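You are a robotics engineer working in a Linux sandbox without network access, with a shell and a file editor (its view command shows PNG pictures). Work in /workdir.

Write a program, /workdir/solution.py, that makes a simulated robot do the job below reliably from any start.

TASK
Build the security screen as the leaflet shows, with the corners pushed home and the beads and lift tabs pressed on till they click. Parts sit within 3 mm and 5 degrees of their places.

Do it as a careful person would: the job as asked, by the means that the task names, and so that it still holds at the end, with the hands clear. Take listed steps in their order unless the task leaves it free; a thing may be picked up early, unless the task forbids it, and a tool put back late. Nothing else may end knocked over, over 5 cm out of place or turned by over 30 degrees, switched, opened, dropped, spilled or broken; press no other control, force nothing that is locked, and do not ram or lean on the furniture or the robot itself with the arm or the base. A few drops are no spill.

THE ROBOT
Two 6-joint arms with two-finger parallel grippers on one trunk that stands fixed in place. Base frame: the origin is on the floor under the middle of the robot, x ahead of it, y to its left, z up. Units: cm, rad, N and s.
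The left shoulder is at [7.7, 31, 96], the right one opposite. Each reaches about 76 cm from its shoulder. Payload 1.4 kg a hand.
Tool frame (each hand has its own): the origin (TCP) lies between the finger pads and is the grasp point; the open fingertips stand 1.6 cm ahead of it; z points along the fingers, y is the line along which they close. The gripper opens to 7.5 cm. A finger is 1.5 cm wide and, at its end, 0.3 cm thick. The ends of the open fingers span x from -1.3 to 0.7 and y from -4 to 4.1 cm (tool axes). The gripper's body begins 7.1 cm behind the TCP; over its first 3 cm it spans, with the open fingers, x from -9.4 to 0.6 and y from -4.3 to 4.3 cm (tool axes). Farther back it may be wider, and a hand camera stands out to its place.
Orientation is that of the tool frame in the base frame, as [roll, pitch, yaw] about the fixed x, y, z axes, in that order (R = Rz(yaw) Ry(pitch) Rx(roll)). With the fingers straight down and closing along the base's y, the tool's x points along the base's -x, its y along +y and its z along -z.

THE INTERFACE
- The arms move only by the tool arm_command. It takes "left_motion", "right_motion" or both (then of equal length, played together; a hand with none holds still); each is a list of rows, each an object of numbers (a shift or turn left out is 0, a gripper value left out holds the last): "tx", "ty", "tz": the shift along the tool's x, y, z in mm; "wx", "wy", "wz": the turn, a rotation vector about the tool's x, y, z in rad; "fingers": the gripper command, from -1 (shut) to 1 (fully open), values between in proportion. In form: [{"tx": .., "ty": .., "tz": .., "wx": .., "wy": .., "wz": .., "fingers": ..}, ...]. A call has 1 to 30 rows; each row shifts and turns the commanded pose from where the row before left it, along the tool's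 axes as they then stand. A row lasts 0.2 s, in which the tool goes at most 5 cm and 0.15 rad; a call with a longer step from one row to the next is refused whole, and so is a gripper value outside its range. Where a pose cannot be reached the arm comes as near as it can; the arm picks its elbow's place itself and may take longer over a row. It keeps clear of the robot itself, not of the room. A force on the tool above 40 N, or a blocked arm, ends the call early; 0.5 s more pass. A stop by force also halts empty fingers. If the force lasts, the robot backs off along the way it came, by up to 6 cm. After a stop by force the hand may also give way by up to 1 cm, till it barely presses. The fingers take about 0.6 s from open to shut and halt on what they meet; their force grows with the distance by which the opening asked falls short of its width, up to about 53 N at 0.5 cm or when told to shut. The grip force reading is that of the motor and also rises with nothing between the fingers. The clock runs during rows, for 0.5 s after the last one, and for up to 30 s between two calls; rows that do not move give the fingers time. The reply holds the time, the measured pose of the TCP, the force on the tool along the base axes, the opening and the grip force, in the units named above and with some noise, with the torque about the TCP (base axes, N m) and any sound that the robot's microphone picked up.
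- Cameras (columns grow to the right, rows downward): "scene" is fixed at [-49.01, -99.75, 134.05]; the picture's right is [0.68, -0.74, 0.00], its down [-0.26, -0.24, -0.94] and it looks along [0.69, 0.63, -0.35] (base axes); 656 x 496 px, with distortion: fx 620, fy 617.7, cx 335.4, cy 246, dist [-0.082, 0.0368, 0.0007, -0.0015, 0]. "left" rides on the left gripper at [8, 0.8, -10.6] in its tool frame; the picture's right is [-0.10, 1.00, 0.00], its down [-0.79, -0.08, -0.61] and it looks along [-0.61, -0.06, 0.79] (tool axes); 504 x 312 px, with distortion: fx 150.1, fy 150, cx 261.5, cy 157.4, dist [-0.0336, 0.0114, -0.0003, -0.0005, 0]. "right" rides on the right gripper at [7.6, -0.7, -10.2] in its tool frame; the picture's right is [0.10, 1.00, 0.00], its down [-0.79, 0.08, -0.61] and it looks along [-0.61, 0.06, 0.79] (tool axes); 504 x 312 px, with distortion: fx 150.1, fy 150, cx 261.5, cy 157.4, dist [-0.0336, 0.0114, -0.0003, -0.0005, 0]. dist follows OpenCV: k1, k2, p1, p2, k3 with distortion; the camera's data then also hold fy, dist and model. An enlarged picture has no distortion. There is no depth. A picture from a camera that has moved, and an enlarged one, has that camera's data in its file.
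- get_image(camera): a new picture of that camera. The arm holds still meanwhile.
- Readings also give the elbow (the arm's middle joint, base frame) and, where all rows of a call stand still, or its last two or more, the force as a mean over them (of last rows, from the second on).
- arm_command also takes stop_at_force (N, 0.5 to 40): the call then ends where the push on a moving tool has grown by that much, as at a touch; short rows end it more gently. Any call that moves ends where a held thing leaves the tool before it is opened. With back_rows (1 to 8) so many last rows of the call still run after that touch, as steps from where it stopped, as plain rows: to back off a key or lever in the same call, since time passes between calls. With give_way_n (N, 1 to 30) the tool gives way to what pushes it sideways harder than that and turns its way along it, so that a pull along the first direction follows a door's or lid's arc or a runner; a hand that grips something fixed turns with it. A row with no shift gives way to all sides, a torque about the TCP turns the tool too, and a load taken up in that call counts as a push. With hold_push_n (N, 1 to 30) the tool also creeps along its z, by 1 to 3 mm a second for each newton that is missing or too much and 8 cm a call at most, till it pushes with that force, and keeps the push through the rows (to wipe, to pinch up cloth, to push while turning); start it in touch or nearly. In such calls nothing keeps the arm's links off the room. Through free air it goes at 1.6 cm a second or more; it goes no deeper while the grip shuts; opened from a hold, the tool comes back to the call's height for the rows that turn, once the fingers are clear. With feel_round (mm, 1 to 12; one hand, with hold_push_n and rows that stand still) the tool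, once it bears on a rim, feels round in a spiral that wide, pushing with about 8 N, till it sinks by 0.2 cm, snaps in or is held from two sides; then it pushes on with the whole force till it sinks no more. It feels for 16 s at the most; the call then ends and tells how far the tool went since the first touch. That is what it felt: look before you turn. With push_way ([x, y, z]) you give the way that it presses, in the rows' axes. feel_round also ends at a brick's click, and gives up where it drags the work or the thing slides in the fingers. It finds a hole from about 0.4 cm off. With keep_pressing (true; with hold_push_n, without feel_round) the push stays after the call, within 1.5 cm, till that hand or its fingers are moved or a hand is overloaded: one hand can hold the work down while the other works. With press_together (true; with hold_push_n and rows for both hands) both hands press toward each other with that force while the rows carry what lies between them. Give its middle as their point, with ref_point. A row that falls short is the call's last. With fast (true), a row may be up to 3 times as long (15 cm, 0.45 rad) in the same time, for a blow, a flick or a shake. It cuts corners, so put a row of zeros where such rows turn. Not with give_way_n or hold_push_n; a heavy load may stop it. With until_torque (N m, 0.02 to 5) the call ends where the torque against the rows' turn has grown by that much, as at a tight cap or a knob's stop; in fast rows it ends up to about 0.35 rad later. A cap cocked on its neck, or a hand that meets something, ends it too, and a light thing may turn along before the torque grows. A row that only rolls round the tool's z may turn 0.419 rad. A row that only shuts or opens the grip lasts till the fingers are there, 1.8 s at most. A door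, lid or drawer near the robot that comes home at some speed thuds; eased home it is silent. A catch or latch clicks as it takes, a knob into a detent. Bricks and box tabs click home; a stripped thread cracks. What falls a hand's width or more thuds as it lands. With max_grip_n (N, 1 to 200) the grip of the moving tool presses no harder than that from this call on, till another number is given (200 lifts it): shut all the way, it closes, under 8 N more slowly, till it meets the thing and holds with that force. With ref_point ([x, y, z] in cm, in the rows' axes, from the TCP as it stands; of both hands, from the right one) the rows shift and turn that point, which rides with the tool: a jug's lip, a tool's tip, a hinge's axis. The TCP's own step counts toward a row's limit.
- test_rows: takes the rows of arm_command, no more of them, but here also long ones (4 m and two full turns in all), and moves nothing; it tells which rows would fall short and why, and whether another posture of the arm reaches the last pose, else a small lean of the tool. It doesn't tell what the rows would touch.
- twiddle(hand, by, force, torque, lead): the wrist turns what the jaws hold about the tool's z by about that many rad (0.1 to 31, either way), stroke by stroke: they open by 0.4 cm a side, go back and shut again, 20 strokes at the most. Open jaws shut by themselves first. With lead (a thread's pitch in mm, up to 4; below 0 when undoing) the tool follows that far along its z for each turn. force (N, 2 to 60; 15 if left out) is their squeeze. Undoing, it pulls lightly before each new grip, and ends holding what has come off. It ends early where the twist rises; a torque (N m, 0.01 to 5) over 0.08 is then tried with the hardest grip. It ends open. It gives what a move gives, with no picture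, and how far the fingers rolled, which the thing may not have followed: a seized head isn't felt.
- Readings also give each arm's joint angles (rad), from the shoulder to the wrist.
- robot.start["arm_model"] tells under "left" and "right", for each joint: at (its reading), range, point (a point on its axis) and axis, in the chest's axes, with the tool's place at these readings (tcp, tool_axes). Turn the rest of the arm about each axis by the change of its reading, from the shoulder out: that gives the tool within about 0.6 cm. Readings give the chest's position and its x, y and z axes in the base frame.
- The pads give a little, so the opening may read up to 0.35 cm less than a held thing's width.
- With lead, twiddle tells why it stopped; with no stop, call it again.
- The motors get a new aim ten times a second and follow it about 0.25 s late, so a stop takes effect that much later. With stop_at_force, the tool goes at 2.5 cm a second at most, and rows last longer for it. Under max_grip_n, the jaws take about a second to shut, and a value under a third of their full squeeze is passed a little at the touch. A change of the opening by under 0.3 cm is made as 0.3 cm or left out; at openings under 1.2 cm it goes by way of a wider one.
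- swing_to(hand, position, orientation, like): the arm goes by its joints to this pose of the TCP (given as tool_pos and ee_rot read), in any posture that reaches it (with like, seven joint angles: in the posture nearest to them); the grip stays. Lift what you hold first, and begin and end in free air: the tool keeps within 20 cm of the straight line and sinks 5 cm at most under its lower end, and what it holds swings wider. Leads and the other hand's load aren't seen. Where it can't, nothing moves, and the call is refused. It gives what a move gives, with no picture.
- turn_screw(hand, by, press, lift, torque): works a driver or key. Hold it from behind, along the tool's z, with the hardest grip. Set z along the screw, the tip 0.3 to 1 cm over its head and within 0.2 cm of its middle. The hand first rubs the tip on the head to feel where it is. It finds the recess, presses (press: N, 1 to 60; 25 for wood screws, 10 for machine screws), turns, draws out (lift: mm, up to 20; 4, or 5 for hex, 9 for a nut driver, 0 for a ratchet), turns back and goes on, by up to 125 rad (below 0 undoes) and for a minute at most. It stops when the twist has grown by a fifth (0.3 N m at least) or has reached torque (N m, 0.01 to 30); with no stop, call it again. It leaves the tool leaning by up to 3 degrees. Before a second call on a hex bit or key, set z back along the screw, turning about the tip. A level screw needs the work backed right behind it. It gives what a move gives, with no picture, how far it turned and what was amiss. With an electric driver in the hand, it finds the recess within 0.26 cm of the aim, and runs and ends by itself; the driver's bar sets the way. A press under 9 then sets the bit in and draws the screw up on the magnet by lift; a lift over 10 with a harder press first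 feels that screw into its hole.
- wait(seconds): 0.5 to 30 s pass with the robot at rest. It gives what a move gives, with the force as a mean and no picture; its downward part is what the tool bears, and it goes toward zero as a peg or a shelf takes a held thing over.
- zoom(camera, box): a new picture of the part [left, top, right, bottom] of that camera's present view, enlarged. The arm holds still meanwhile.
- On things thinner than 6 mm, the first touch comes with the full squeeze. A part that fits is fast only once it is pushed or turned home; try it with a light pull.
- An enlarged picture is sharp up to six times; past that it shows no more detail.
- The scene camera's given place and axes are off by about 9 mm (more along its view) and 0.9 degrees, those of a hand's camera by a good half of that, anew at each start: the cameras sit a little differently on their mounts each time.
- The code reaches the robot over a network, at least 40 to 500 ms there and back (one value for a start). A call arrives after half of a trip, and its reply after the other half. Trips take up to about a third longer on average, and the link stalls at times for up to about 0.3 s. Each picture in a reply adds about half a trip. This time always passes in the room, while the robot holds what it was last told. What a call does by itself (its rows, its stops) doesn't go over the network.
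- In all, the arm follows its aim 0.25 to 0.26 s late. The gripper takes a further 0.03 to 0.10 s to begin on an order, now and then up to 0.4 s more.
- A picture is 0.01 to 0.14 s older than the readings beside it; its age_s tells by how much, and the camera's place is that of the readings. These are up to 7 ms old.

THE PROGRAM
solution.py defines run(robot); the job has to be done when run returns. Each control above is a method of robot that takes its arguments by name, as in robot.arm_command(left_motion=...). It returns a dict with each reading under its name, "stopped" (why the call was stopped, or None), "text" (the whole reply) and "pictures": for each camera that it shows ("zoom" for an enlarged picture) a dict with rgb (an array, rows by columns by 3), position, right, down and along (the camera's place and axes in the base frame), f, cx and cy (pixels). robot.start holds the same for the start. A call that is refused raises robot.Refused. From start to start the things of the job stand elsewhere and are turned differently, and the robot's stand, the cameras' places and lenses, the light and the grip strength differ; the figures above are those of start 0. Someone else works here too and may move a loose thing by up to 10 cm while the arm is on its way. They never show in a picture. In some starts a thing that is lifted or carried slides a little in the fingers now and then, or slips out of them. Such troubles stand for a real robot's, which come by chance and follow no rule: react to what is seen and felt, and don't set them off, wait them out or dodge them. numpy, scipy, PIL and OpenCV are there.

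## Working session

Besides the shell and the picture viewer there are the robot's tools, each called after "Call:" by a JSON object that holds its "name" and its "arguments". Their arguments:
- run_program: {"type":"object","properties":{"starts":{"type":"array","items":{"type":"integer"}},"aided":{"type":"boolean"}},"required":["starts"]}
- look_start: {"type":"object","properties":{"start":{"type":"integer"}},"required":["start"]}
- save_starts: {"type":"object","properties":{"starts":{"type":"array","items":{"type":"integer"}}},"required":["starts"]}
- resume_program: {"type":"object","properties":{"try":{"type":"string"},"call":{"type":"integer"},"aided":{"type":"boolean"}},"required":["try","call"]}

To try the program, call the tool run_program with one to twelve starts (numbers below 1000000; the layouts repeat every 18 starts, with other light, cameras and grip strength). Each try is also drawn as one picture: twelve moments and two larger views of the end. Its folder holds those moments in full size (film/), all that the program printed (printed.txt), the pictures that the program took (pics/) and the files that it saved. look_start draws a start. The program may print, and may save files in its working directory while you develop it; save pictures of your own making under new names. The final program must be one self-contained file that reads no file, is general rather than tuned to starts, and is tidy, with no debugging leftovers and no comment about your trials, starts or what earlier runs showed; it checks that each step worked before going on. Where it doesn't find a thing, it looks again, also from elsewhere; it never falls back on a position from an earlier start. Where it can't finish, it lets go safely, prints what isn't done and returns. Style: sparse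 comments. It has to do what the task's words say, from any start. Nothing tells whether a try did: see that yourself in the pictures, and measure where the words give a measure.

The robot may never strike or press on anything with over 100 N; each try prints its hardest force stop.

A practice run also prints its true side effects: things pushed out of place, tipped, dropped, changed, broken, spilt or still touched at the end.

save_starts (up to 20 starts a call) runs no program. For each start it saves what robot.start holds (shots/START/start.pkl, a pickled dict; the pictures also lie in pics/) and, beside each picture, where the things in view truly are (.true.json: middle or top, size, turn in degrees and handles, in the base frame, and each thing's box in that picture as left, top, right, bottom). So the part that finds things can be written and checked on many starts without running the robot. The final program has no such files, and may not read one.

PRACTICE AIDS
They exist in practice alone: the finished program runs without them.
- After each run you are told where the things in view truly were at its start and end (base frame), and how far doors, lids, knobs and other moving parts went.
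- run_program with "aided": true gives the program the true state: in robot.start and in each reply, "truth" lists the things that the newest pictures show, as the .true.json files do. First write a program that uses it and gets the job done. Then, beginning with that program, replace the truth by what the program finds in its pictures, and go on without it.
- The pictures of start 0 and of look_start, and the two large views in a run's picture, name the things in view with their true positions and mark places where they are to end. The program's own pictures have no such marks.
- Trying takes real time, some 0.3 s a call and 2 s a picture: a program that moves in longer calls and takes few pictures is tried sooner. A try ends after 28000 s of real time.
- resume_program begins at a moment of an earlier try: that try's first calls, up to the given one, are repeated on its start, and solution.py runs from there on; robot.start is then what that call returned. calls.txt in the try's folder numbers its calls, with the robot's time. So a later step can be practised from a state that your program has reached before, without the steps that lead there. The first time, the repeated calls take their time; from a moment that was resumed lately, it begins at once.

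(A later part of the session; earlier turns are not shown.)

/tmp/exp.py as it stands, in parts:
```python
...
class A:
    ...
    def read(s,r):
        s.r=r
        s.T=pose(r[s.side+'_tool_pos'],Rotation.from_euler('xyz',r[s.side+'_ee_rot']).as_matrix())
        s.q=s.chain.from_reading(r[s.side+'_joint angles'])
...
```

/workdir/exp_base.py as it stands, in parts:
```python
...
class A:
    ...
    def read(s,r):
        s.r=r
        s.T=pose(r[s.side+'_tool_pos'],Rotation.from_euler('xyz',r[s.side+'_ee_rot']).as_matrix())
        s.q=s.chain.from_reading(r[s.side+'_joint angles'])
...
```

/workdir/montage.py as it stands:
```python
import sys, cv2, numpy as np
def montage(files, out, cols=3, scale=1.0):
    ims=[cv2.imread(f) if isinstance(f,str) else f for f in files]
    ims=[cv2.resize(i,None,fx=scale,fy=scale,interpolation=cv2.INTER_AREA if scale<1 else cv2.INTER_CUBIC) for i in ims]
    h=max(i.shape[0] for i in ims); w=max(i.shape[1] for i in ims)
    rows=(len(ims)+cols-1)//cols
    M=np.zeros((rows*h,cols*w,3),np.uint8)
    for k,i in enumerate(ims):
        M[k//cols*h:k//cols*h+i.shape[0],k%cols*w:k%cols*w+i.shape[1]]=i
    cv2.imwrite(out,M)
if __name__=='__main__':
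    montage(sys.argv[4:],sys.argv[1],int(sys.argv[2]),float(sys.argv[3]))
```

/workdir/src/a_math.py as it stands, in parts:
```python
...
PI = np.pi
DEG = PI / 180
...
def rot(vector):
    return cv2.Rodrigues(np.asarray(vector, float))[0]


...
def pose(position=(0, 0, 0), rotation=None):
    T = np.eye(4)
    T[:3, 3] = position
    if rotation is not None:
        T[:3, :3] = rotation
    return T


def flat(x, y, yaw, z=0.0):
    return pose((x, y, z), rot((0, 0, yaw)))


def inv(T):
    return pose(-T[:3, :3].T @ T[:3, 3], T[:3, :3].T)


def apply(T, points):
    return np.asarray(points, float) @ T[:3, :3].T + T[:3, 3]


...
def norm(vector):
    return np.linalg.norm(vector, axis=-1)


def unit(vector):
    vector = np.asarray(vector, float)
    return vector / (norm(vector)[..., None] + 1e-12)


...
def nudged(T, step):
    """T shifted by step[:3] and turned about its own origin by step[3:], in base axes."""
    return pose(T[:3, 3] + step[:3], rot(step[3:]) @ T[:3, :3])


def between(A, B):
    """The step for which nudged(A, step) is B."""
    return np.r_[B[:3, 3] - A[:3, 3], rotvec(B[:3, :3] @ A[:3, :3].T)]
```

View /workdir/v/a.png

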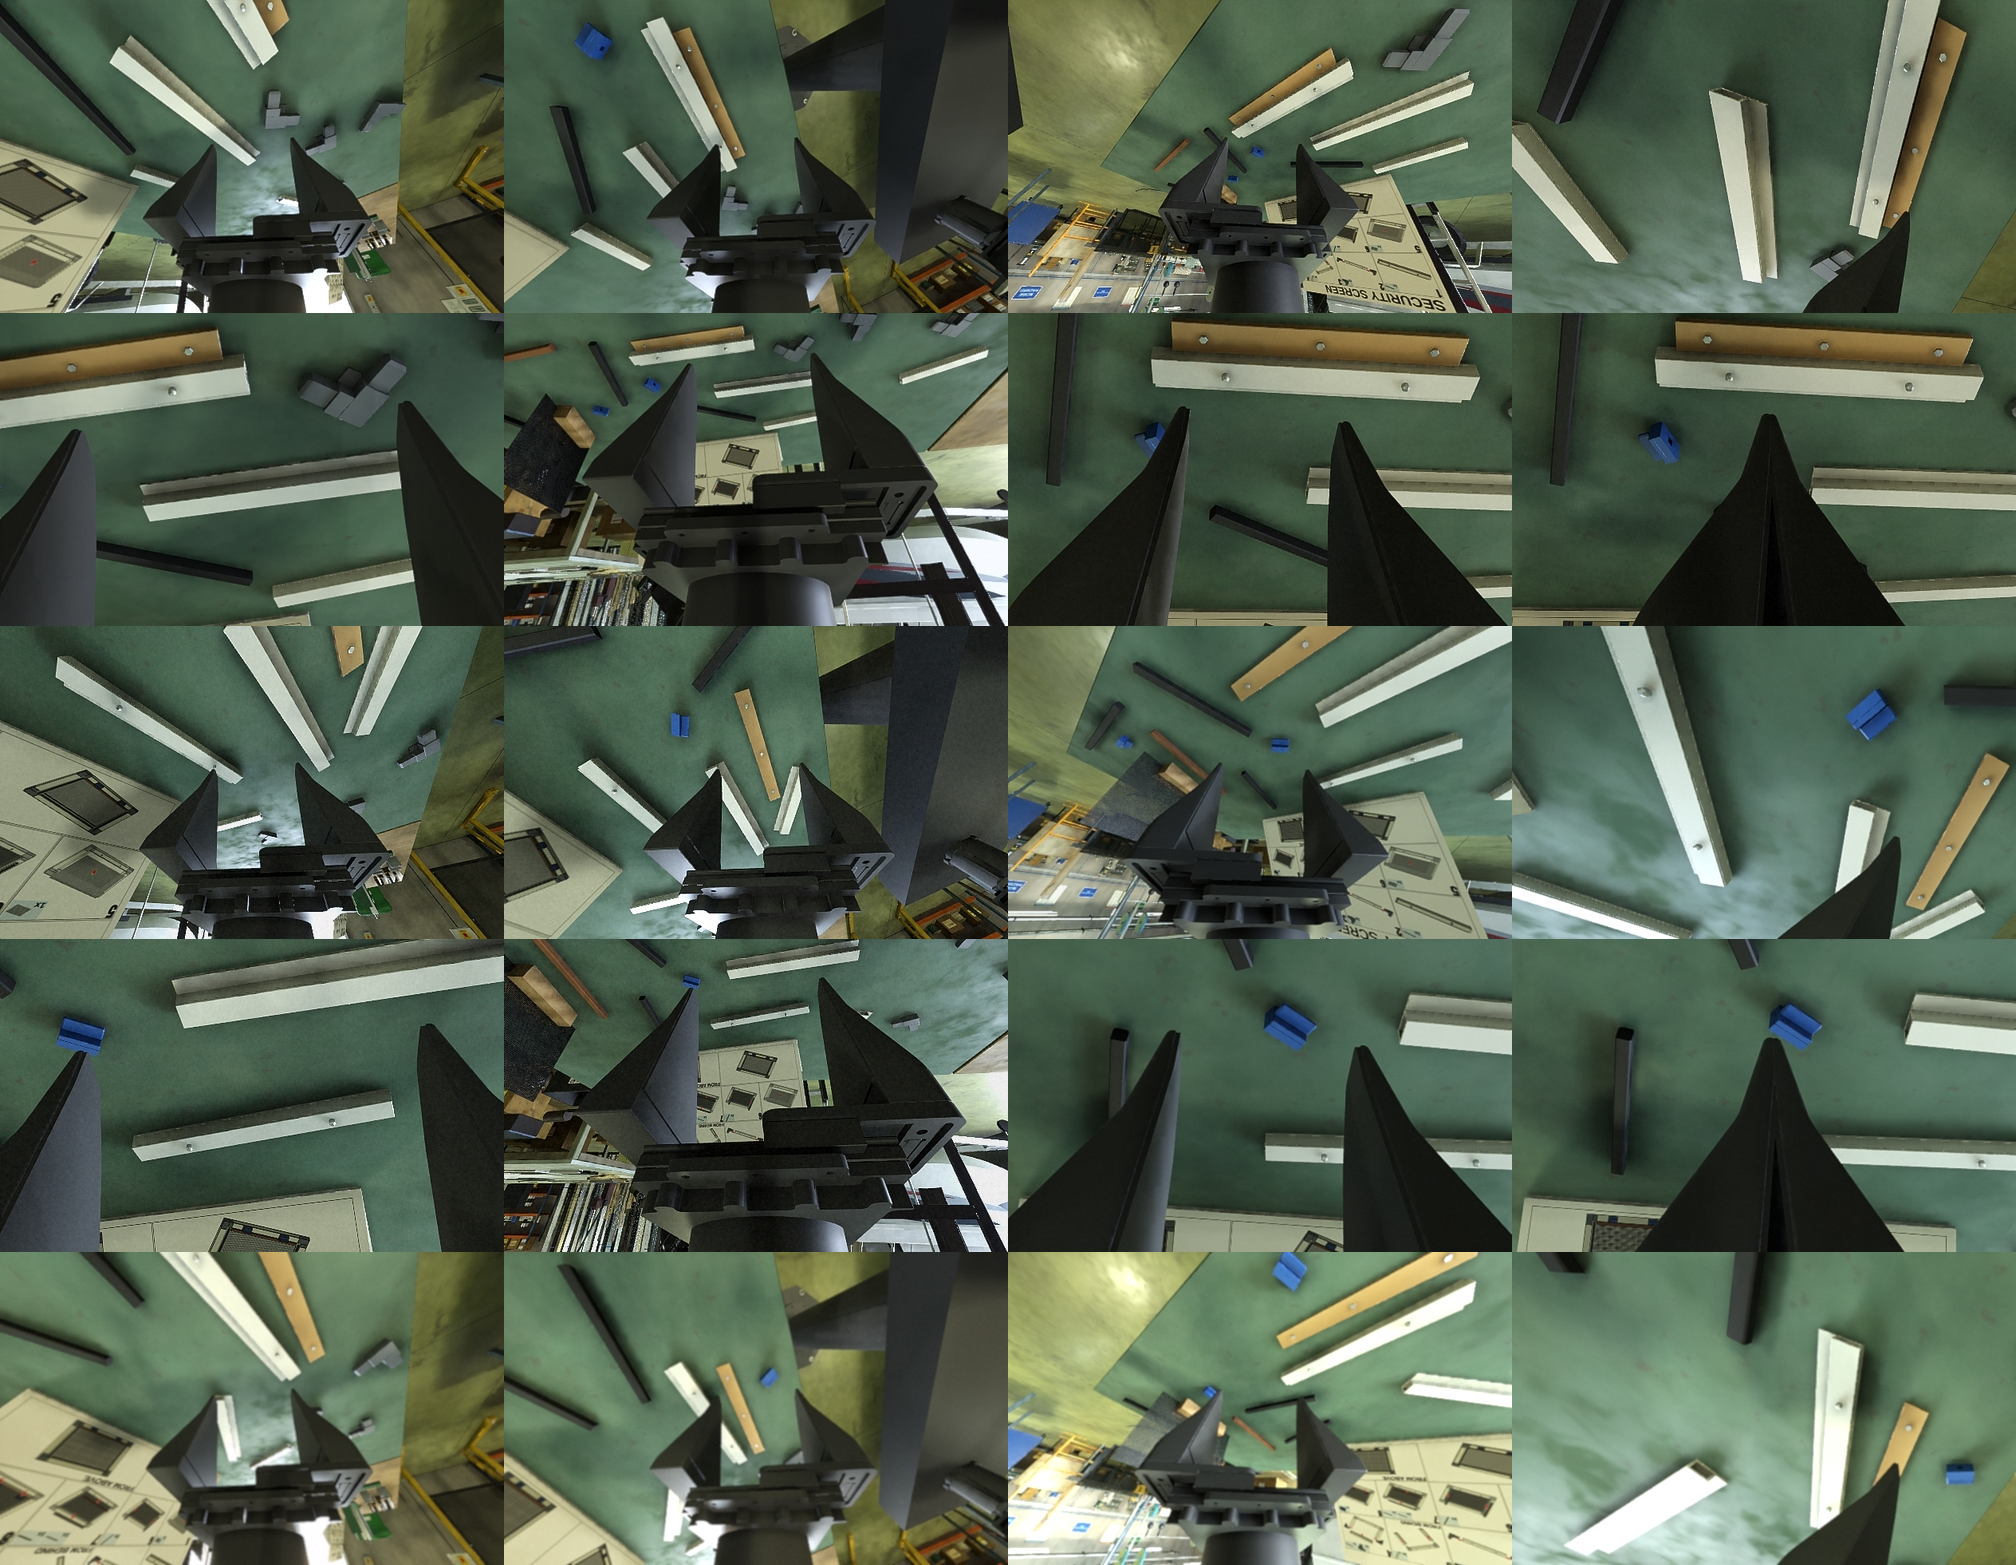

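```bash
cd /workdir; cat > src/c_shapes.py <<'EOF'

# ---------------------------------------------------------------- shapes (cm)

class Solid:
    """A convex piece: its corners, face planes and sharp edges."""

    def __init__(self, points, sharp=True):
        points = np.array(points, float)
        hull = ConvexHull(points)
        self.points = points[hull.vertices]
        self.planes = np.unique(hull.equations.round(6) + 0.0, axis=0)
        on = np.abs(self.points @ self.planes[:, :3].T + self.planes[:, 3]) < 1e-4
        pairs = itertools.combinations(range(len(self.points)), 2) if sharp else ()
        self.edges = [self.points[[i, j]] for i, j in pairs if (on[i] & on[j]).sum() > 1]

    def gap(self, points):
        return (points @ self.planes[:, :3].T + self.planes[:, 3]).max(-1)

    def entry(self, eye, rays, grow=0.0):
        """How far along each ray it enters the piece; inf for a miss."""
        rate = rays @ self.planes[:, :3].T + 1e-12
        at = (grow - self.planes[:, :3] @ eye - self.planes[:, 3]) / rate
        near = np.where(rate < 0, at, 0).max(1)
        far = np.where(rate > 0, at, np.inf).min(1)
        return np.where(near < far, near, np.inf)


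class Shape:
    """A union of convex pieces, with the creases of its surface as straight segments."""

    def __init__(self, *solids):
        self.solids = solids
        self.points = np.vstack([s.points for s in solids])
        edges = []
        turn = (np.arange(24) + 0.5) * PI / 12
        for a, b in (edge for s in solids for edge in s.edges):
            n = max(2, int(round(norm(b - a) / 0.05)))
            across = np.linalg.svd((b - a)[None])[2][1:]
            ring = 0.01 * np.c_[np.cos(turn), np.sin(turn)] @ across
            along = a + (b - a) * ((np.arange(n) + 0.5) / n)[:, None]
            filled = (self.gap(along[:, None] + ring) < 0).mean(1)
            for run in ndimage.find_objects(ndimage.label((abs(filled - 0.5) > 0.05) & (filled < 0.95))[0]):
                ends = a + (b - a) * np.array([[run[0].start], [run[0].stop]]) / n
                if not any(norm(ends.mean(0) - e.mean(0)) < 0.02 for e in edges):
                    edges.append(ends)
        self.edges = np.array(edges).reshape(-1, 2, 3)

    def gap(self, points):
        return np.min([s.gap(points) for s in self.solids], axis=0)


def box(xs, ys, zs, sharp=True):
    return Solid(list(itertools.product(xs, ys, zs)), sharp)


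def peg(x, y, radius, low, high):
    ring = [(x + radius * np.cos(a), y + radius * np.sin(a)) for a in np.arange(8) * PI / 4]
    return Solid([(*p, z) for p in ring for z in (low, high)], sharp=False)


LONG, SHORT, TUBE, HEIGHT, FLANGE, LEDGE = 21.6, 14.6, 2.0, 1.4, 1.2, 0.25
SHOULDER, TANG, STUD = 2.2, 2.2, 6.0


def rail_shape(length, studs=()):
    """Origin under the tube's middle, x along it, the flange towards +y."""
    xs = (-length / 2, length / 2)
    return Shape(box(xs, (-1, 1), (0, HEIGHT)), box(xs, (1, 1 + FLANGE), (0, LEDGE)),
                 *[peg(x, 0, 0.25, HEIGHT, 1.9) for x in studs])


def corner_shape():
    """Origin under the crossing of the tubes' axes, tangs along +x and +y."""
    tang = [(x, y * (0.78 - cut), 0.7 + z * (0.48 - cut)) for y in (-1, 1) for z in (-1, 1)
            for x, cut in ((SHOULDER, 0), (SHOULDER + TANG - 0.25, 0), (SHOULDER + TANG, 0.18))]
    return Shape(box((-1, SHOULDER), (-1, 1), (0, HEIGHT)), box((-1, 1), (1, SHOULDER), (0, HEIGHT)),
                 box((1, SHOULDER), (1, SHOULDER), (0, LEDGE)), Solid(tang), Solid(np.array(tang)[:, [1, 0, 2]]))


def bead_shape(length):
    section = [(a * y, 0.6 + b * z) for y, z in ((0.55, 0.48), (0.43, 0.6)) for a in (-1, 1) for b in (-1, 1)]
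    return Shape(Solid([(x, *p) for x in (-length / 2, length / 2) for p in section]))


SHAPES = {
    "studded rail": rail_shape(LONG, (-STUD, STUD)),
    "top rail": rail_shape(LONG),
    "short rail": rail_shape(SHORT),
    "corner": corner_shape(),
    "short bead": bead_shape(16.8),
    "black bead": bead_shape(21.4),
    "brown bead": bead_shape(21.4),
    "tab": Shape(box((-1.4, 1.4), (-0.8, 0.8), (0, 0.8)), box((-1.4, 1.4), (-0.2, 0.2), (0.8, 2.0))),
    "fence": Shape(box((-8, 8), (-1, 1), (0, 0.4)), *[peg(x, 0, 0.35, 0.4, 0.6) for x in (-6, 0, 6)]),
    "stand": Shape(box((-7, 7), (-2.8, 2.8), (0, 3.2))),
    "mesh": Shape(box((-11.85, 11.85), (-8.35, 8.35), (0, 0.2))),
}

EOF
cat > /tmp/ov.py <<'EOF'
for f in ('a_math','b_kin','c_shapes'): exec(open(f'/workdir/src/{f}.py').read())
import json,sys,pickle
sys.path.insert(0,'/workdir')
from montage import montage
from scipy.optimize import least_squares
np.set_printoptions(precision=2,suppress=True,linewidth=150)
def cam(n):
    j=json.load(open(f'/workdir/runs/003_start1/pics/{n:03d}_zoom.json'))
    U,_,V=np.linalg.svd(np.c_[j['right'],j['down'],j['along']])
    j['T']=pose(j['position'],U@V); return j
def proj(j,T,P):
    c=apply(inv(T),P); return c[...,:2]/c[...,2:]*j['f']+[j['cx'],j['cy']]
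# corner dims from hand-picked points
j=cam(9)
def px(p,o,box,s): return (np.array(p,float)-o+0.5)/s-0.5+box
A=px([(1462,372),(1464,505),(1650,186),(1457,132),(1142,278),(1150,412),(1267,167),(1260,311),(1138,279),(963,229),(1060,145),(1234,191),(969,324),(950,236),(1741,92),(1589,52),(1744,183)],(900,0),(30,250),2.5)
B=px([(840,943),(842,1103),(452,1045),(452,1203),(343,925),(665,760),(426,818),(186,1116),(106,1018),(189,1229),(147,1131),(82,1051),(149,1200),(540,678),(351,722)],(0,643),(300,40),3.2143)
def ptsA(d):
    w,sh,tw,th,tl,c,cl=d; t=0.7+th;b=0.7-th;e=4.4
    return [(-1,-1,1.4),(-1,-1,0),(sh,-1,1.4),(sh,w,1.4),(-1,sh,1.4),(-1,sh,0),(w,sh,1.4),(-1,w,1.4),(-tw,sh,t),(-tw,e-cl,t),(tw,e-cl,t),(tw,sh+tl,t),(-tw,e-cl,b),(-tw+c,e,t-c),(e-cl,-tw,t),(e-cl,tw,t),(e-cl,-tw,b)]
def ptsB(d):
    w,sh,tw,th,tl,c,cl=d; t=0.7+th;b=0.7-th;e=4.4
    return [(-1,-1,1.4),(-1,-1,0),(-1,sh,1.4),(-1,sh,0),(w,sh,1.4),(sh,-1,1.4),(sh,w,1.4),(-tw,e-cl,t),(tw,e-cl,t),(-tw,e-cl,b),(-tw+c,e,t-c),(tw-c,e,t-c),(-tw+c,e,b+c),(e-cl,-tw,t),(e-cl,tw,t)]
def res(x):
    return np.r_[(proj(j,j['T'],apply(flat(*x[:3],74+x[13]),ptsA(x[6:13])))-A).ravel(),(proj(j,j['T'],apply(flat(*x[3:6],74+x[13]),ptsB(x[6:13])))-B).ravel()]
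r=least_squares(res,[46,37,-1.5,46,28,-.6,1,2.2,.78,.48,0,.18,.25,0]); print(r.x,np.degrees(r.x[[2,5]]),np.abs(r.fun).max(), r.fun.std())
print(apply(flat(*r.x[:3]),[1.7,1.7,0]),apply(flat(*r.x[3:6]),[1.7,1.7,0]))
dz=r.x[13]
j=cam(7)
C=np.vstack([px([(741,208),(738,473),(338,140),(97,303),(98,360),(331,345),(378,181),(698,238),(697,429),(378,373)],(0,0),(40,330),5.625),[(412.5,72),(352,65),(198,270),(334.5,109)]])
F=np.array([(232.5,418),(309,435),(309,449),(581,169.5),(514,156),(303,386),(418.5,278),(521,181.5)])
def res(x):
    w,fl,ft,wall,st=x[3:8];L=-10.8
    P=[(L,-1,1.4),(L,-1,0),(L,w,1.4),(L,fl,ft),(L,fl,0),(L,w,ft),(L,w-wall,1.4-wall),(L,-1+wall,1.4-wall),(L,-1+wall,wall),(L,w-wall,wall),(-L,-1,1.4),(-L,w,1.4),(-st,0,1.9),(st,0,1.9)]
    a,b,h,s,hs=x[11:16]
    Q=[(-a,b,h),(-a,-b,h),(-a,-b,0),(a,-b,h),(a,b,h),(-s,0,hs),(0,0,hs),(s,0,hs)]
    return np.r_[(proj(j,j['T'],apply(flat(*x[:3],74+x[16]),P))-C).ravel(),(proj(j,j['T'],apply(flat(*x[8:11],74+x[16]),Q))-F).ravel(),(x[16]-dz)*1]
r=least_squares(res,[46,6,-1.45,1,2.2,.25,.2,6,40,5,-1.5,8,1,.4,6,.6,0]); print(r.x,np.degrees(r.x[[2,10]]),np.abs(r.fun).max(), r.fun.std())
j=cam(8)
C=px([(1048,778),(1617,778),(1070,866),(1643,866),(1095,1050),(1657,1050),(1095,1120),(1655,1120),(1085,982),(1052,1145),(1030,1068)],(900,643),(300,370),5.625)
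def res(x):
    hb,fw,fy=x[3:6]
    P=[(1.4,0,1.6),(-1.4,0,1.6),(1.4,hb,1.6),(-1.4,hb,1.6),(1.4,2,fy+fw),(-1.4,2,fy+fw),(1.4,2,fy-fw),(-1.4,2,fy-fw),(1.33,hb,fy+fw),(1.4,hb,0),(1.4,0,0)]
    return (proj(j,j['T'],apply(flat(*x[:3],74+dz),P))-C).ravel()
r=least_squares(res,[34,2,0.5,.8,.2,.8]); print(r.x,np.degrees(r.x[2]),np.abs(r.fun).max(), r.fun.std())
EOF
python3 /tmp/ov.py
```

```text
[44.25 36.95 -1.51 44.51 25.23 -0.61  0.97  2.2   0.8   0.47  0.19  0.18  0.23 -0.14] [-86.67 -34.9 ] 6.134051917379992 1.321045763325712
[46.05 35.35  0.  ] [46.88 25.65  0.  ]
[44.9   4.72 -1.45  0.97  2.15  0.29  0.2   6.03 39.86  5.61 -1.56  9.62  1.07  0.37  7.56  0.58  0.75] [-83.   -89.53] 1.4553930304990104 0.6931898686151885
[34.38 -2.09  0.5   1.06  0.18  0.81] 28.424212223976284 2.5192948309793337 1.0631141483155884
```

```bash
cd /workdir; cat > src/d_edges.py <<'EOF'

# ---------------------------------------------------------------- matching shapes to pictures

TABLE, WHITE, GREY, BLACK, BROWN, BLUE, WOOD, MESH, UNKNOWN = range(9)
PAINT = {"studded rail": WHITE, "top rail": WHITE, "short rail": WHITE, "corner": GREY, "short bead": BLACK,
         "black bead": BLACK, "brown bead": BROWN, "tab": BLUE, "fence": WOOD, "stand": WOOD, "mesh": MESH,
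         "finger": BLACK}
OPPONENT = np.array([[1 / 3, 1 / 3, 1 / 3], [1, -1, 0], [0, -1, 1]], np.float32)
NOMINAL = np.log(np.array([(70, 100, 75), (190, 190, 170), (85, 88, 85), (28, 28, 28), (110, 60, 30), (30, 65, 130),
                           (170, 125, 60), (45, 52, 48), (70, 100, 75)]) + 8.0) @ OPPONENT.T


class Body:
    def __init__(self, name, T, shape=None):
        self.name, self.T = name, T
        self.shape = shape or SHAPES[name]
        self.paint = PAINT.get(name, UNKNOWN)


class Picture:
    def __init__(self, data):
        rgb = cv2.GaussianBlur(data["rgb"].astype(np.float32), (0, 0), 0.6)
        self.rgb = rgb
        self.f, self.centre = data["f"], np.array([data["cx"], data["cy"]])
        self.size = np.array(rgb.shape[1::-1])
        u, _, v = np.linalg.svd(np.c_[data["right"], data["down"], data["along"]])
        self.given = pose(data["position"], u @ v)

    def pixels(self, local):
        return local[..., :2] / np.maximum(local[..., 2:], 0.1) * self.f + self.centre

    def rays(self, pixels):
        xy = (pixels - self.centre) / self.f
        return np.concatenate([xy, np.ones(xy.shape[:-1] + (1,))], -1)

    def shows(self, pixels, margin=0):
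        return ((pixels >= margin) & (pixels <= self.size - 1 - margin)).all(-1)

    def sample(self, pixels, image=None):
        grid = pixels.reshape(len(pixels), -1, 2).astype(np.float32)
        values = cv2.remap(self.rgb if image is None else image, grid, None, cv2.INTER_LINEAR,
                           borderMode=cv2.BORDER_REPLICATE)
        return values.reshape(pixels.shape[:-1] + (-1,))

    def tones(self, rgb):
        return np.log(rgb + 8) @ OPPONENT.T


def trace(camera, rays, bodies, grow=0.0):
    """Depth and index of the first body on each ray (camera axes, unit depth); index -1 for none."""
    depth, first = np.full(len(rays), np.inf), np.full(len(rays), -1)
    for index, body in enumerate(bodies):
        seen = inv(camera) @ body.T
        eye = inv(seen)[:3, 3]
        for solid in body.shape.solids:
            local = apply(seen, solid.points)
            if local[:, 2].max() <= 0:
                continue
            near = slice(None)
            if local[:, 2].min() > 0.1:
                xy = local[:, :2] / local[:, 2:]
                (x0, y0), (x1, y1) = xy.min(0), xy.max(0)
                near = np.flatnonzero((rays[:, 0] > x0) & (rays[:, 0] < x1) & (rays[:, 1] > y0) & (rays[:, 1] < y1))
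                if not len(near):
                    continue
            entry = solid.entry(eye, rays[near] @ seen[:3, :3], grow)
            first[near] = np.where(entry < depth[near], index, first[near])
            depth[near] = np.minimum(entry, depth[near])
    return depth, first


def segments(picture, camera, bodies, length=14):
    """The bodies' edges cut into pieces of about that many pixels: ends (body axes, camera axes) and owner."""
    own, local, owner = [], [], []
    for index, body in enumerate(bodies):
        seen = inv(camera) @ body.T
        edges = body.shape.edges
        ends = apply(seen, edges)
        span = norm(edges[:, 1] - edges[:, 0]) * picture.f / np.maximum(ends[..., 2].mean(1), 8)
        span = np.minimum(span, norm(np.diff(picture.pixels(ends), axis=1)[:, 0]))
        count = np.ceil(span / length).astype(int)
        which = np.repeat(np.arange(len(edges)), count)
        step = np.arange(len(which)) - (np.cumsum(count) - count)[which]
        share = (step[:, None] + [0.1, 0.9]) / count[which, None]
        own.append(edges[which, :1] + share[..., None] * (edges[which, 1:] - edges[which, :1]))
        local.append(apply(seen, own[-1]))
        owner.append(np.full(len(which), index))
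    return np.concatenate(own), np.concatenate(local), np.concatenate(owner)


class Matches:
    """For each visible piece of edge, the places across it at which the picture shows a fitting edge."""

    def __init__(self, picture, camera, bodies, screens, reach):
        self.picture, self.bodies = picture, bodies
        own, local, owner = segments(picture, camera, bodies)
        pixels = picture.pixels(local)
        keep = (local[..., 2] > 3).all(1) & picture.shows(pixels, 3).all(1) & (norm(pixels[:, 1] - pixels[:, 0]) > 3)
        own, local, owner, pixels = own[keep], local[keep], owner[keep], pixels[keep]
        depth, _ = trace(camera, picture.rays(pixels).reshape(-1, 3), bodies + screens, -0.01)
        keep = (depth.reshape(-1, 2) > local[..., 2]).all(1)
        own, owner, pixels = own[keep], owner[keep], pixels[keep]
        run = pixels[:, 1] - pixels[:, 0]
        self.point, self.owner, self.normal = own.mean(1), owner, unit(run[:, ::-1] * [1, -1])
        self.weight = np.minimum(norm(run) / 11, 1)
        self.place, self.trust = np.zeros((0, 4)), np.zeros((0, 4))
        if not len(own):
            return
        beside = pixels.mean(1)[:, None] + self.normal[:, None] * np.array([[-1.5], [1.5]])
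        _, first = trace(camera, picture.rays(beside).reshape(-1, 3), bodies + screens)
        self.paints = np.array([b.paint for b in bodies + screens] + [TABLE])[first].reshape(-1, 2)
        offsets = np.arange(-reach - 3, reach + 4)
        line = pixels[:, :1] + np.linspace(0, 1, 7)[:, None] * run[:, None]
        profile = picture.sample(line[:, :, None] + offsets[:, None] * self.normal[:, None, None]).mean(1)
        slope = norm(profile[:, 2:] - profile[:, :-2]) / 2
        before, peak, after = slope[:, 1:-3], slope[:, 2:-2], slope[:, 3:-1]
        shift = np.clip((before - after) / np.minimum(2 * (before + after - 2 * peak), -1e-6), -0.5, 0.5)
        tones = picture.tones(profile)
        change = (tones[:, 5:-1] - tones[:, 1:-5]) * [1, 2, 2]
        strength = norm(change) ** 2
        trust = ((peak >= before) & (peak > after)) * strength / (strength + 0.04)
        expected = (NOMINAL[self.paints[:, 1]] - NOMINAL[self.paints[:, 0]]) * [1, 2, 2]
        agree = np.clip(0.3 + (unit(change) * unit(expected)[:, None]).sum(-1), 0.01, 1)
        self.outline = self.paints[:, 0] != self.paints[:, 1]
        trust *= np.where(self.outline[:, None], agree, 0.3) * (self.paints != UNKNOWN).all(1)[:, None]
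        best = np.argsort(-trust, axis=1)[:, :4]
        self.trust = np.take_along_axis(trust, best, 1)
        self.place = np.take_along_axis(offsets[3:-3] + shift, best, 1) + (pixels.mean(1) * self.normal).sum(1)[:, None]

    def equations(self, camera, blur):
        """Residuals in pixels, their weights, the points in the base frame and the pixels gained per cm there."""
        poses = np.array([b.T for b in self.bodies])[self.owner]
        world = np.einsum("nij,nj->ni", poses[:, :3, :3], self.point) + poses[:, :3, 3]
        local = apply(inv(camera), world)
        off = self.place - (self.picture.pixels(local) * self.normal).sum(1)[:, None]
        chance = self.trust * np.exp(-0.5 * (off / blur) ** 2)
        if blur > 2 and len(off):
            chance *= self.outline[:, None]
        total = chance.sum(1)
        gain = np.c_[self.normal, -(self.normal * local[:, :2]).sum(1) / local[:, 2]] * self.picture.f / local[:, 2:]
        return (chance * off).sum(1) / (total + 1e-9), self.weight * total / (total + 0.1), world, gain @ camera[:3, :3].T

EOF
cat > dev.py <<'EOF'
import glob,os
for _f in sorted(glob.glob('/workdir/src/*.py')): exec(compile(open(_f).read(),_f,'exec'))
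import json,sys,pickle,time
from montage import montage
np.set_printoptions(precision=2,suppress=True,linewidth=170)
def truth_things(s):
    th={}
    for c in ['scene','left','right']:
        for t in json.load(open(f'/workdir/shots/{s}/pics/000_{c}.true.json'))['things']: th[(t['name'],tuple(t['centre']))]=t
    return list(th.values())
def overlay(pic,cam,bodies,screens=(),scale=2,col=(0,0,255)):
    im=cv2.resize(np.clip(pic.rgb[...,::-1],0,255).astype(np.uint8),None,fx=scale,fy=scale,interpolation=cv2.INTER_CUBIC)
    bodies=list(bodies)
    if not bodies: return im
    own,local,owner=segments(pic,cam,bodies,6)
    px=pic.pixels(local); k=(local[...,2]>2).all(1)&pic.shows(px,-5).all(1); px,local=px[k],local[k]
    d,_=trace(cam,pic.rays(px).reshape(-1,3),bodies+list(screens),-0.01)
    k=(d.reshape(-1,2)>local[...,2]).all(1)
    for a,b in ((px[k]+0.5)*scale-0.5)*16:
        cv2.line(im,tuple(map(int,a)),tuple(map(int,b)),col,1,cv2.LINE_AA,4)
    return im
EOF
cat > ba.py <<'EOF'
from dev import *
def truth_bodies(s):
    B=[];nl=0
    for t in truth_things(s):
        x,y,_=t['centre'];T=flat(x,y,t['yaw']*DEG,74);n=t['name']
        if 'rail' in n: B.append(Body({'stu':'studded rail','pla':'top rail','sho':'short rail'}[n[:3]],T@flat(0,-0.6,0)))
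        elif 'corner' in n: B.append(Body('corner',T@flat(-1.7,-1.7,0)))
        elif 'short' in n: B.append(Body('short bead',T))
        elif 'long' in n: B.append(Body(['brown bead','black bead'][nl],T)); nl+=1
        elif 'tab' in n: B.append(Body('tab',T@pose((0,1,0.8),rot((PI/2,0,0)))))
        elif 'stand' in n: B.append(Body('stand',T@flat(0,0,PI/2)))
        elif 'mesh' in n: B.append(Body('mesh',flat(x,y,t['yaw']*DEG,82.95)@pose((0,0.1,0),rot((PI/2,0,0)))))
    return B
HAND=Shape(box((-9.4,1.5),(-5,5),(-16,-6.5),False),*[Solid([(x,s*y,z) for x,y,z in [(.9,3.4,1.9),(.9,4.4,1.9),(-1.5,3.4,1.9),(-1.5,4.4,1.9),(1.2,3.2,-7),(1.2,7,-7),(-7,3.2,-7),(-7,7,-7)]],False) for s in (-1,1)])
def ba(views,B,reach,blurs,free=True,sig=(1,.1),first=False,usefence=True):
    Bs=[b for b in B if b.name not in ('mesh','stand') and (usefence or b.name!='fence')]; others=[b for b in B if b not in Bs]
    for v in views:
        sc=[Body('hand',v['T']@v['tool'],HAND)]+others
        v['m']=[Matches(p,v['T'],Bs,sc,reach) for p in v['pics'][:1 if first else 9]]
    nb=len(Bs)*3
    for blur in blurs:
        N=nb+6*len(views);H=np.zeros((N,N));g=np.zeros(N);rs=[]
        for k,v in enumerate(views):
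            idx=np.r_[np.arange(nb),nb+6*k+np.arange(6)];ws=0;n=0
            for m in v['m']:
                r,w,P,G=m.equations(v['T'],blur)
                J=np.zeros((len(r),nb+6));J[:,nb:nb+3]=-G;J[:,nb+3:]=-np.cross(P-v['T'][:3,3],G)
                O=np.array([b.T[:3,3] for b in Bs])[m.owner];a=np.arange(len(r))
                J[a,m.owner*3]=G[:,0];J[a,m.owner*3+1]=G[:,1];J[a,m.owner*3+2]=np.cross(P-O,G)[:,2]
                ws+=w.sum();n+=m.weight.sum();rs.append((w@r**2,w.sum()));w=w/blur**2
                H[np.ix_(idx,idx)]+=J.T@(J*w[:,None]);g[idx]+=J.T@(w*r)
            v['q']=ws/(n+1e-9);v['n']=ws
            i=idx[nb:];pw=np.repeat(1/np.array(sig)**2,3);H[i,i]+=pw;g[i]+=pw*between(v['T'],v['T0'])
            v['sd']=np.sqrt(np.diag(np.linalg.inv(H[np.ix_(i,i)])))
        for j,b in enumerate(Bs):
            i=np.arange(3)+3*j;pw=np.array([1/.03**2,1/.03**2,1/.005**2])*(1e-4 if b.name=='fence' else 1) if free else np.full(3,1e9)
            H[i,i]+=pw;g[i]+=pw*between(b.T,b.T0)[[0,1,5]]*free
        x=np.linalg.solve(H,g)
        for k,v in enumerate(views): v['T']=nudged(v['T'],x[nb+6*k:nb+6*k+6])
        for j,b in enumerate(Bs): b.T=nudged(b.T,np.array([x[3*j],x[3*j+1],0,0,0,x[3*j+2]]))
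    rs=np.sum(rs,0);print('rms',np.sqrt(rs[0]/rs[1]),'q',np.percentile([v['q'] for v in views],[0,10,50,90]))
def load(s,run='005'):
    D=pickle.load(open(f'runs/{run}_start{s}/data.pkl','rb'));views=[]
    for d in D['data']:
        if d['kind']!='pose':continue
        pics=[Picture(p) for p in d['pics']];r=d['r'];h=d['side']
        Tr=pose(r[h+'_tool_pos'],Rotation.from_euler('xyz',r[h+'_ee_rot']).as_matrix())
        views.append(dict(pics=pics,T=pics[0].given,T0=pics[0].given,tool=inv(pics[0].given)@Tr,read=Tr,side=h,r=r,cmd=d['cmd']))
    return D,views
if __name__=='__main__':
  for s in map(int,sys.argv[1:]):
    D,views=load(s);B=truth_bodies(s)
    for b in B:b.T0=b.T.copy()
    t=time.time()
    ba(views,B,20,[12,12,9,9,7,7,5,5],False,(0.5,.05),True)
    ba(views,B,10,[5,4,3,3,2,2,1.5],False,(0.7,.07),True)
    ba(views,B,6,[3,3,2,2,1.5,1,1],True)
    ba(views,B,3,[1.5,1,1,1],True);print(time.time()-t)
    for v in views: del v['m']
    pickle.dump(([(b.name,b.T) for b in B],[{k:x for k,x in v.items() if k!='pics'} for v in views]),open(f'/tmp/ba{s}.pkl','wb'))
    montage([overlay(views[i]['pics'][j],views[i]['T'],B,[Body('hand',views[i]['T']@views[i]['tool'],HAND)]) for i,j in ((1,0),(4,1),(41,2),(46,1))],'v/a.png',2)
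    print(np.array([between(b.T0,b.T)[[0,1,5]]*[1,1,57] for b in B]).T)
    for v in views[:6]+views[32:38]: print(v['side'],between(v['read'],v['T']@v['tool'])*[1,1,1,57.3,57.3,57.3],round(v['q'],2),v['sd']*[1,1,1,57,57,57])
EOF
python3 ba.py 0
```

```text
rms 1.5392693124082462 q [0.43 0.5  0.55 0.6 ]
rms 0.6480200290775109 q [0.66 0.75 0.79 0.82]
rms 0.5066185668552206 q [0.59 0.71 0.75 0.78]
rms 0.4925912011444451 q [0.63 0.71 0.75 0.78]
4.471976041793823
[[ 0.01  0.04  0.    0.01  0.    0.   -0.01 -0.01 -0.01 -0.01  0.01  0.04 -0.02 -0.03 -0.02  0.  ]
 [ 0.   -0.03  0.    0.05  0.03  0.04  0.   -0.03 -0.02 -0.   -0.04  0.02  0.01 -0.04  0.    0.  ]
 [-0.03 -0.23  0.   -0.01 -0.14  0.3  -0.18 -0.22  0.02 -0.41 -0.46  0.23 -0.16  0.21  0.04  0.  ]]
left [ 0.53  0.18  0.22  1.57  0.74 -2.48] 0.74 [0.04 0.03 0.04 0.09 0.15 0.07]
left [-0.23  0.06  0.08  1.21  0.99 -2.56] 0.77 [0.02 0.03 0.02 0.07 0.07 0.03]
left [ 0.17  0.09  0.19  0.81  1.66 -2.42] 0.76 [0.05 0.04 0.03 0.08 0.11 0.04]
left [ 0.24  0.07 -0.02  1.36  0.9  -1.9 ] 0.75 [0.03 0.04 0.07 0.05 0.09 0.06]
left [ 0.01  0.31  0.19  1.33  0.18 -2.21] 0.78 [0.05 0.1  0.05 0.17 0.12 0.08]
left [-0.04  0.57 -0.07  1.45  0.34 -2.27] 0.72 [0.03 0.04 0.01 0.04 0.06 0.02]
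right [-1.62  0.21  0.88  1.64 -0.24 -0.89] 0.77 [0.03 0.04 0.03 0.07 0.08 0.05]
right [ 0.12 -0.95  1.53  0.52  0.77 -1.77] 0.72 [0.05 0.04 0.08 0.06 0.14 0.05]
right [-1.22 -1.56  0.66  0.91  0.54 -0.67] 0.71 [0.05 0.09 0.08 0.1  0.09 0.12]
right [-0.61 -0.46  1.57  0.74 -0.45 -1.59] 0.75 [0.04 0.03 0.02 0.04 0.09 0.02]
right [-0.79 -0.13  1.7   0.65 -0.43 -1.79] 0.69 [0.07 0.07 0.06 0.07 0.1  0.06]
right [-0.88  0.71  1.19  1.24 -0.75 -1.6 ] 0.75 [0.02 0.05 0.05 0.07 0.08 0.05]
```

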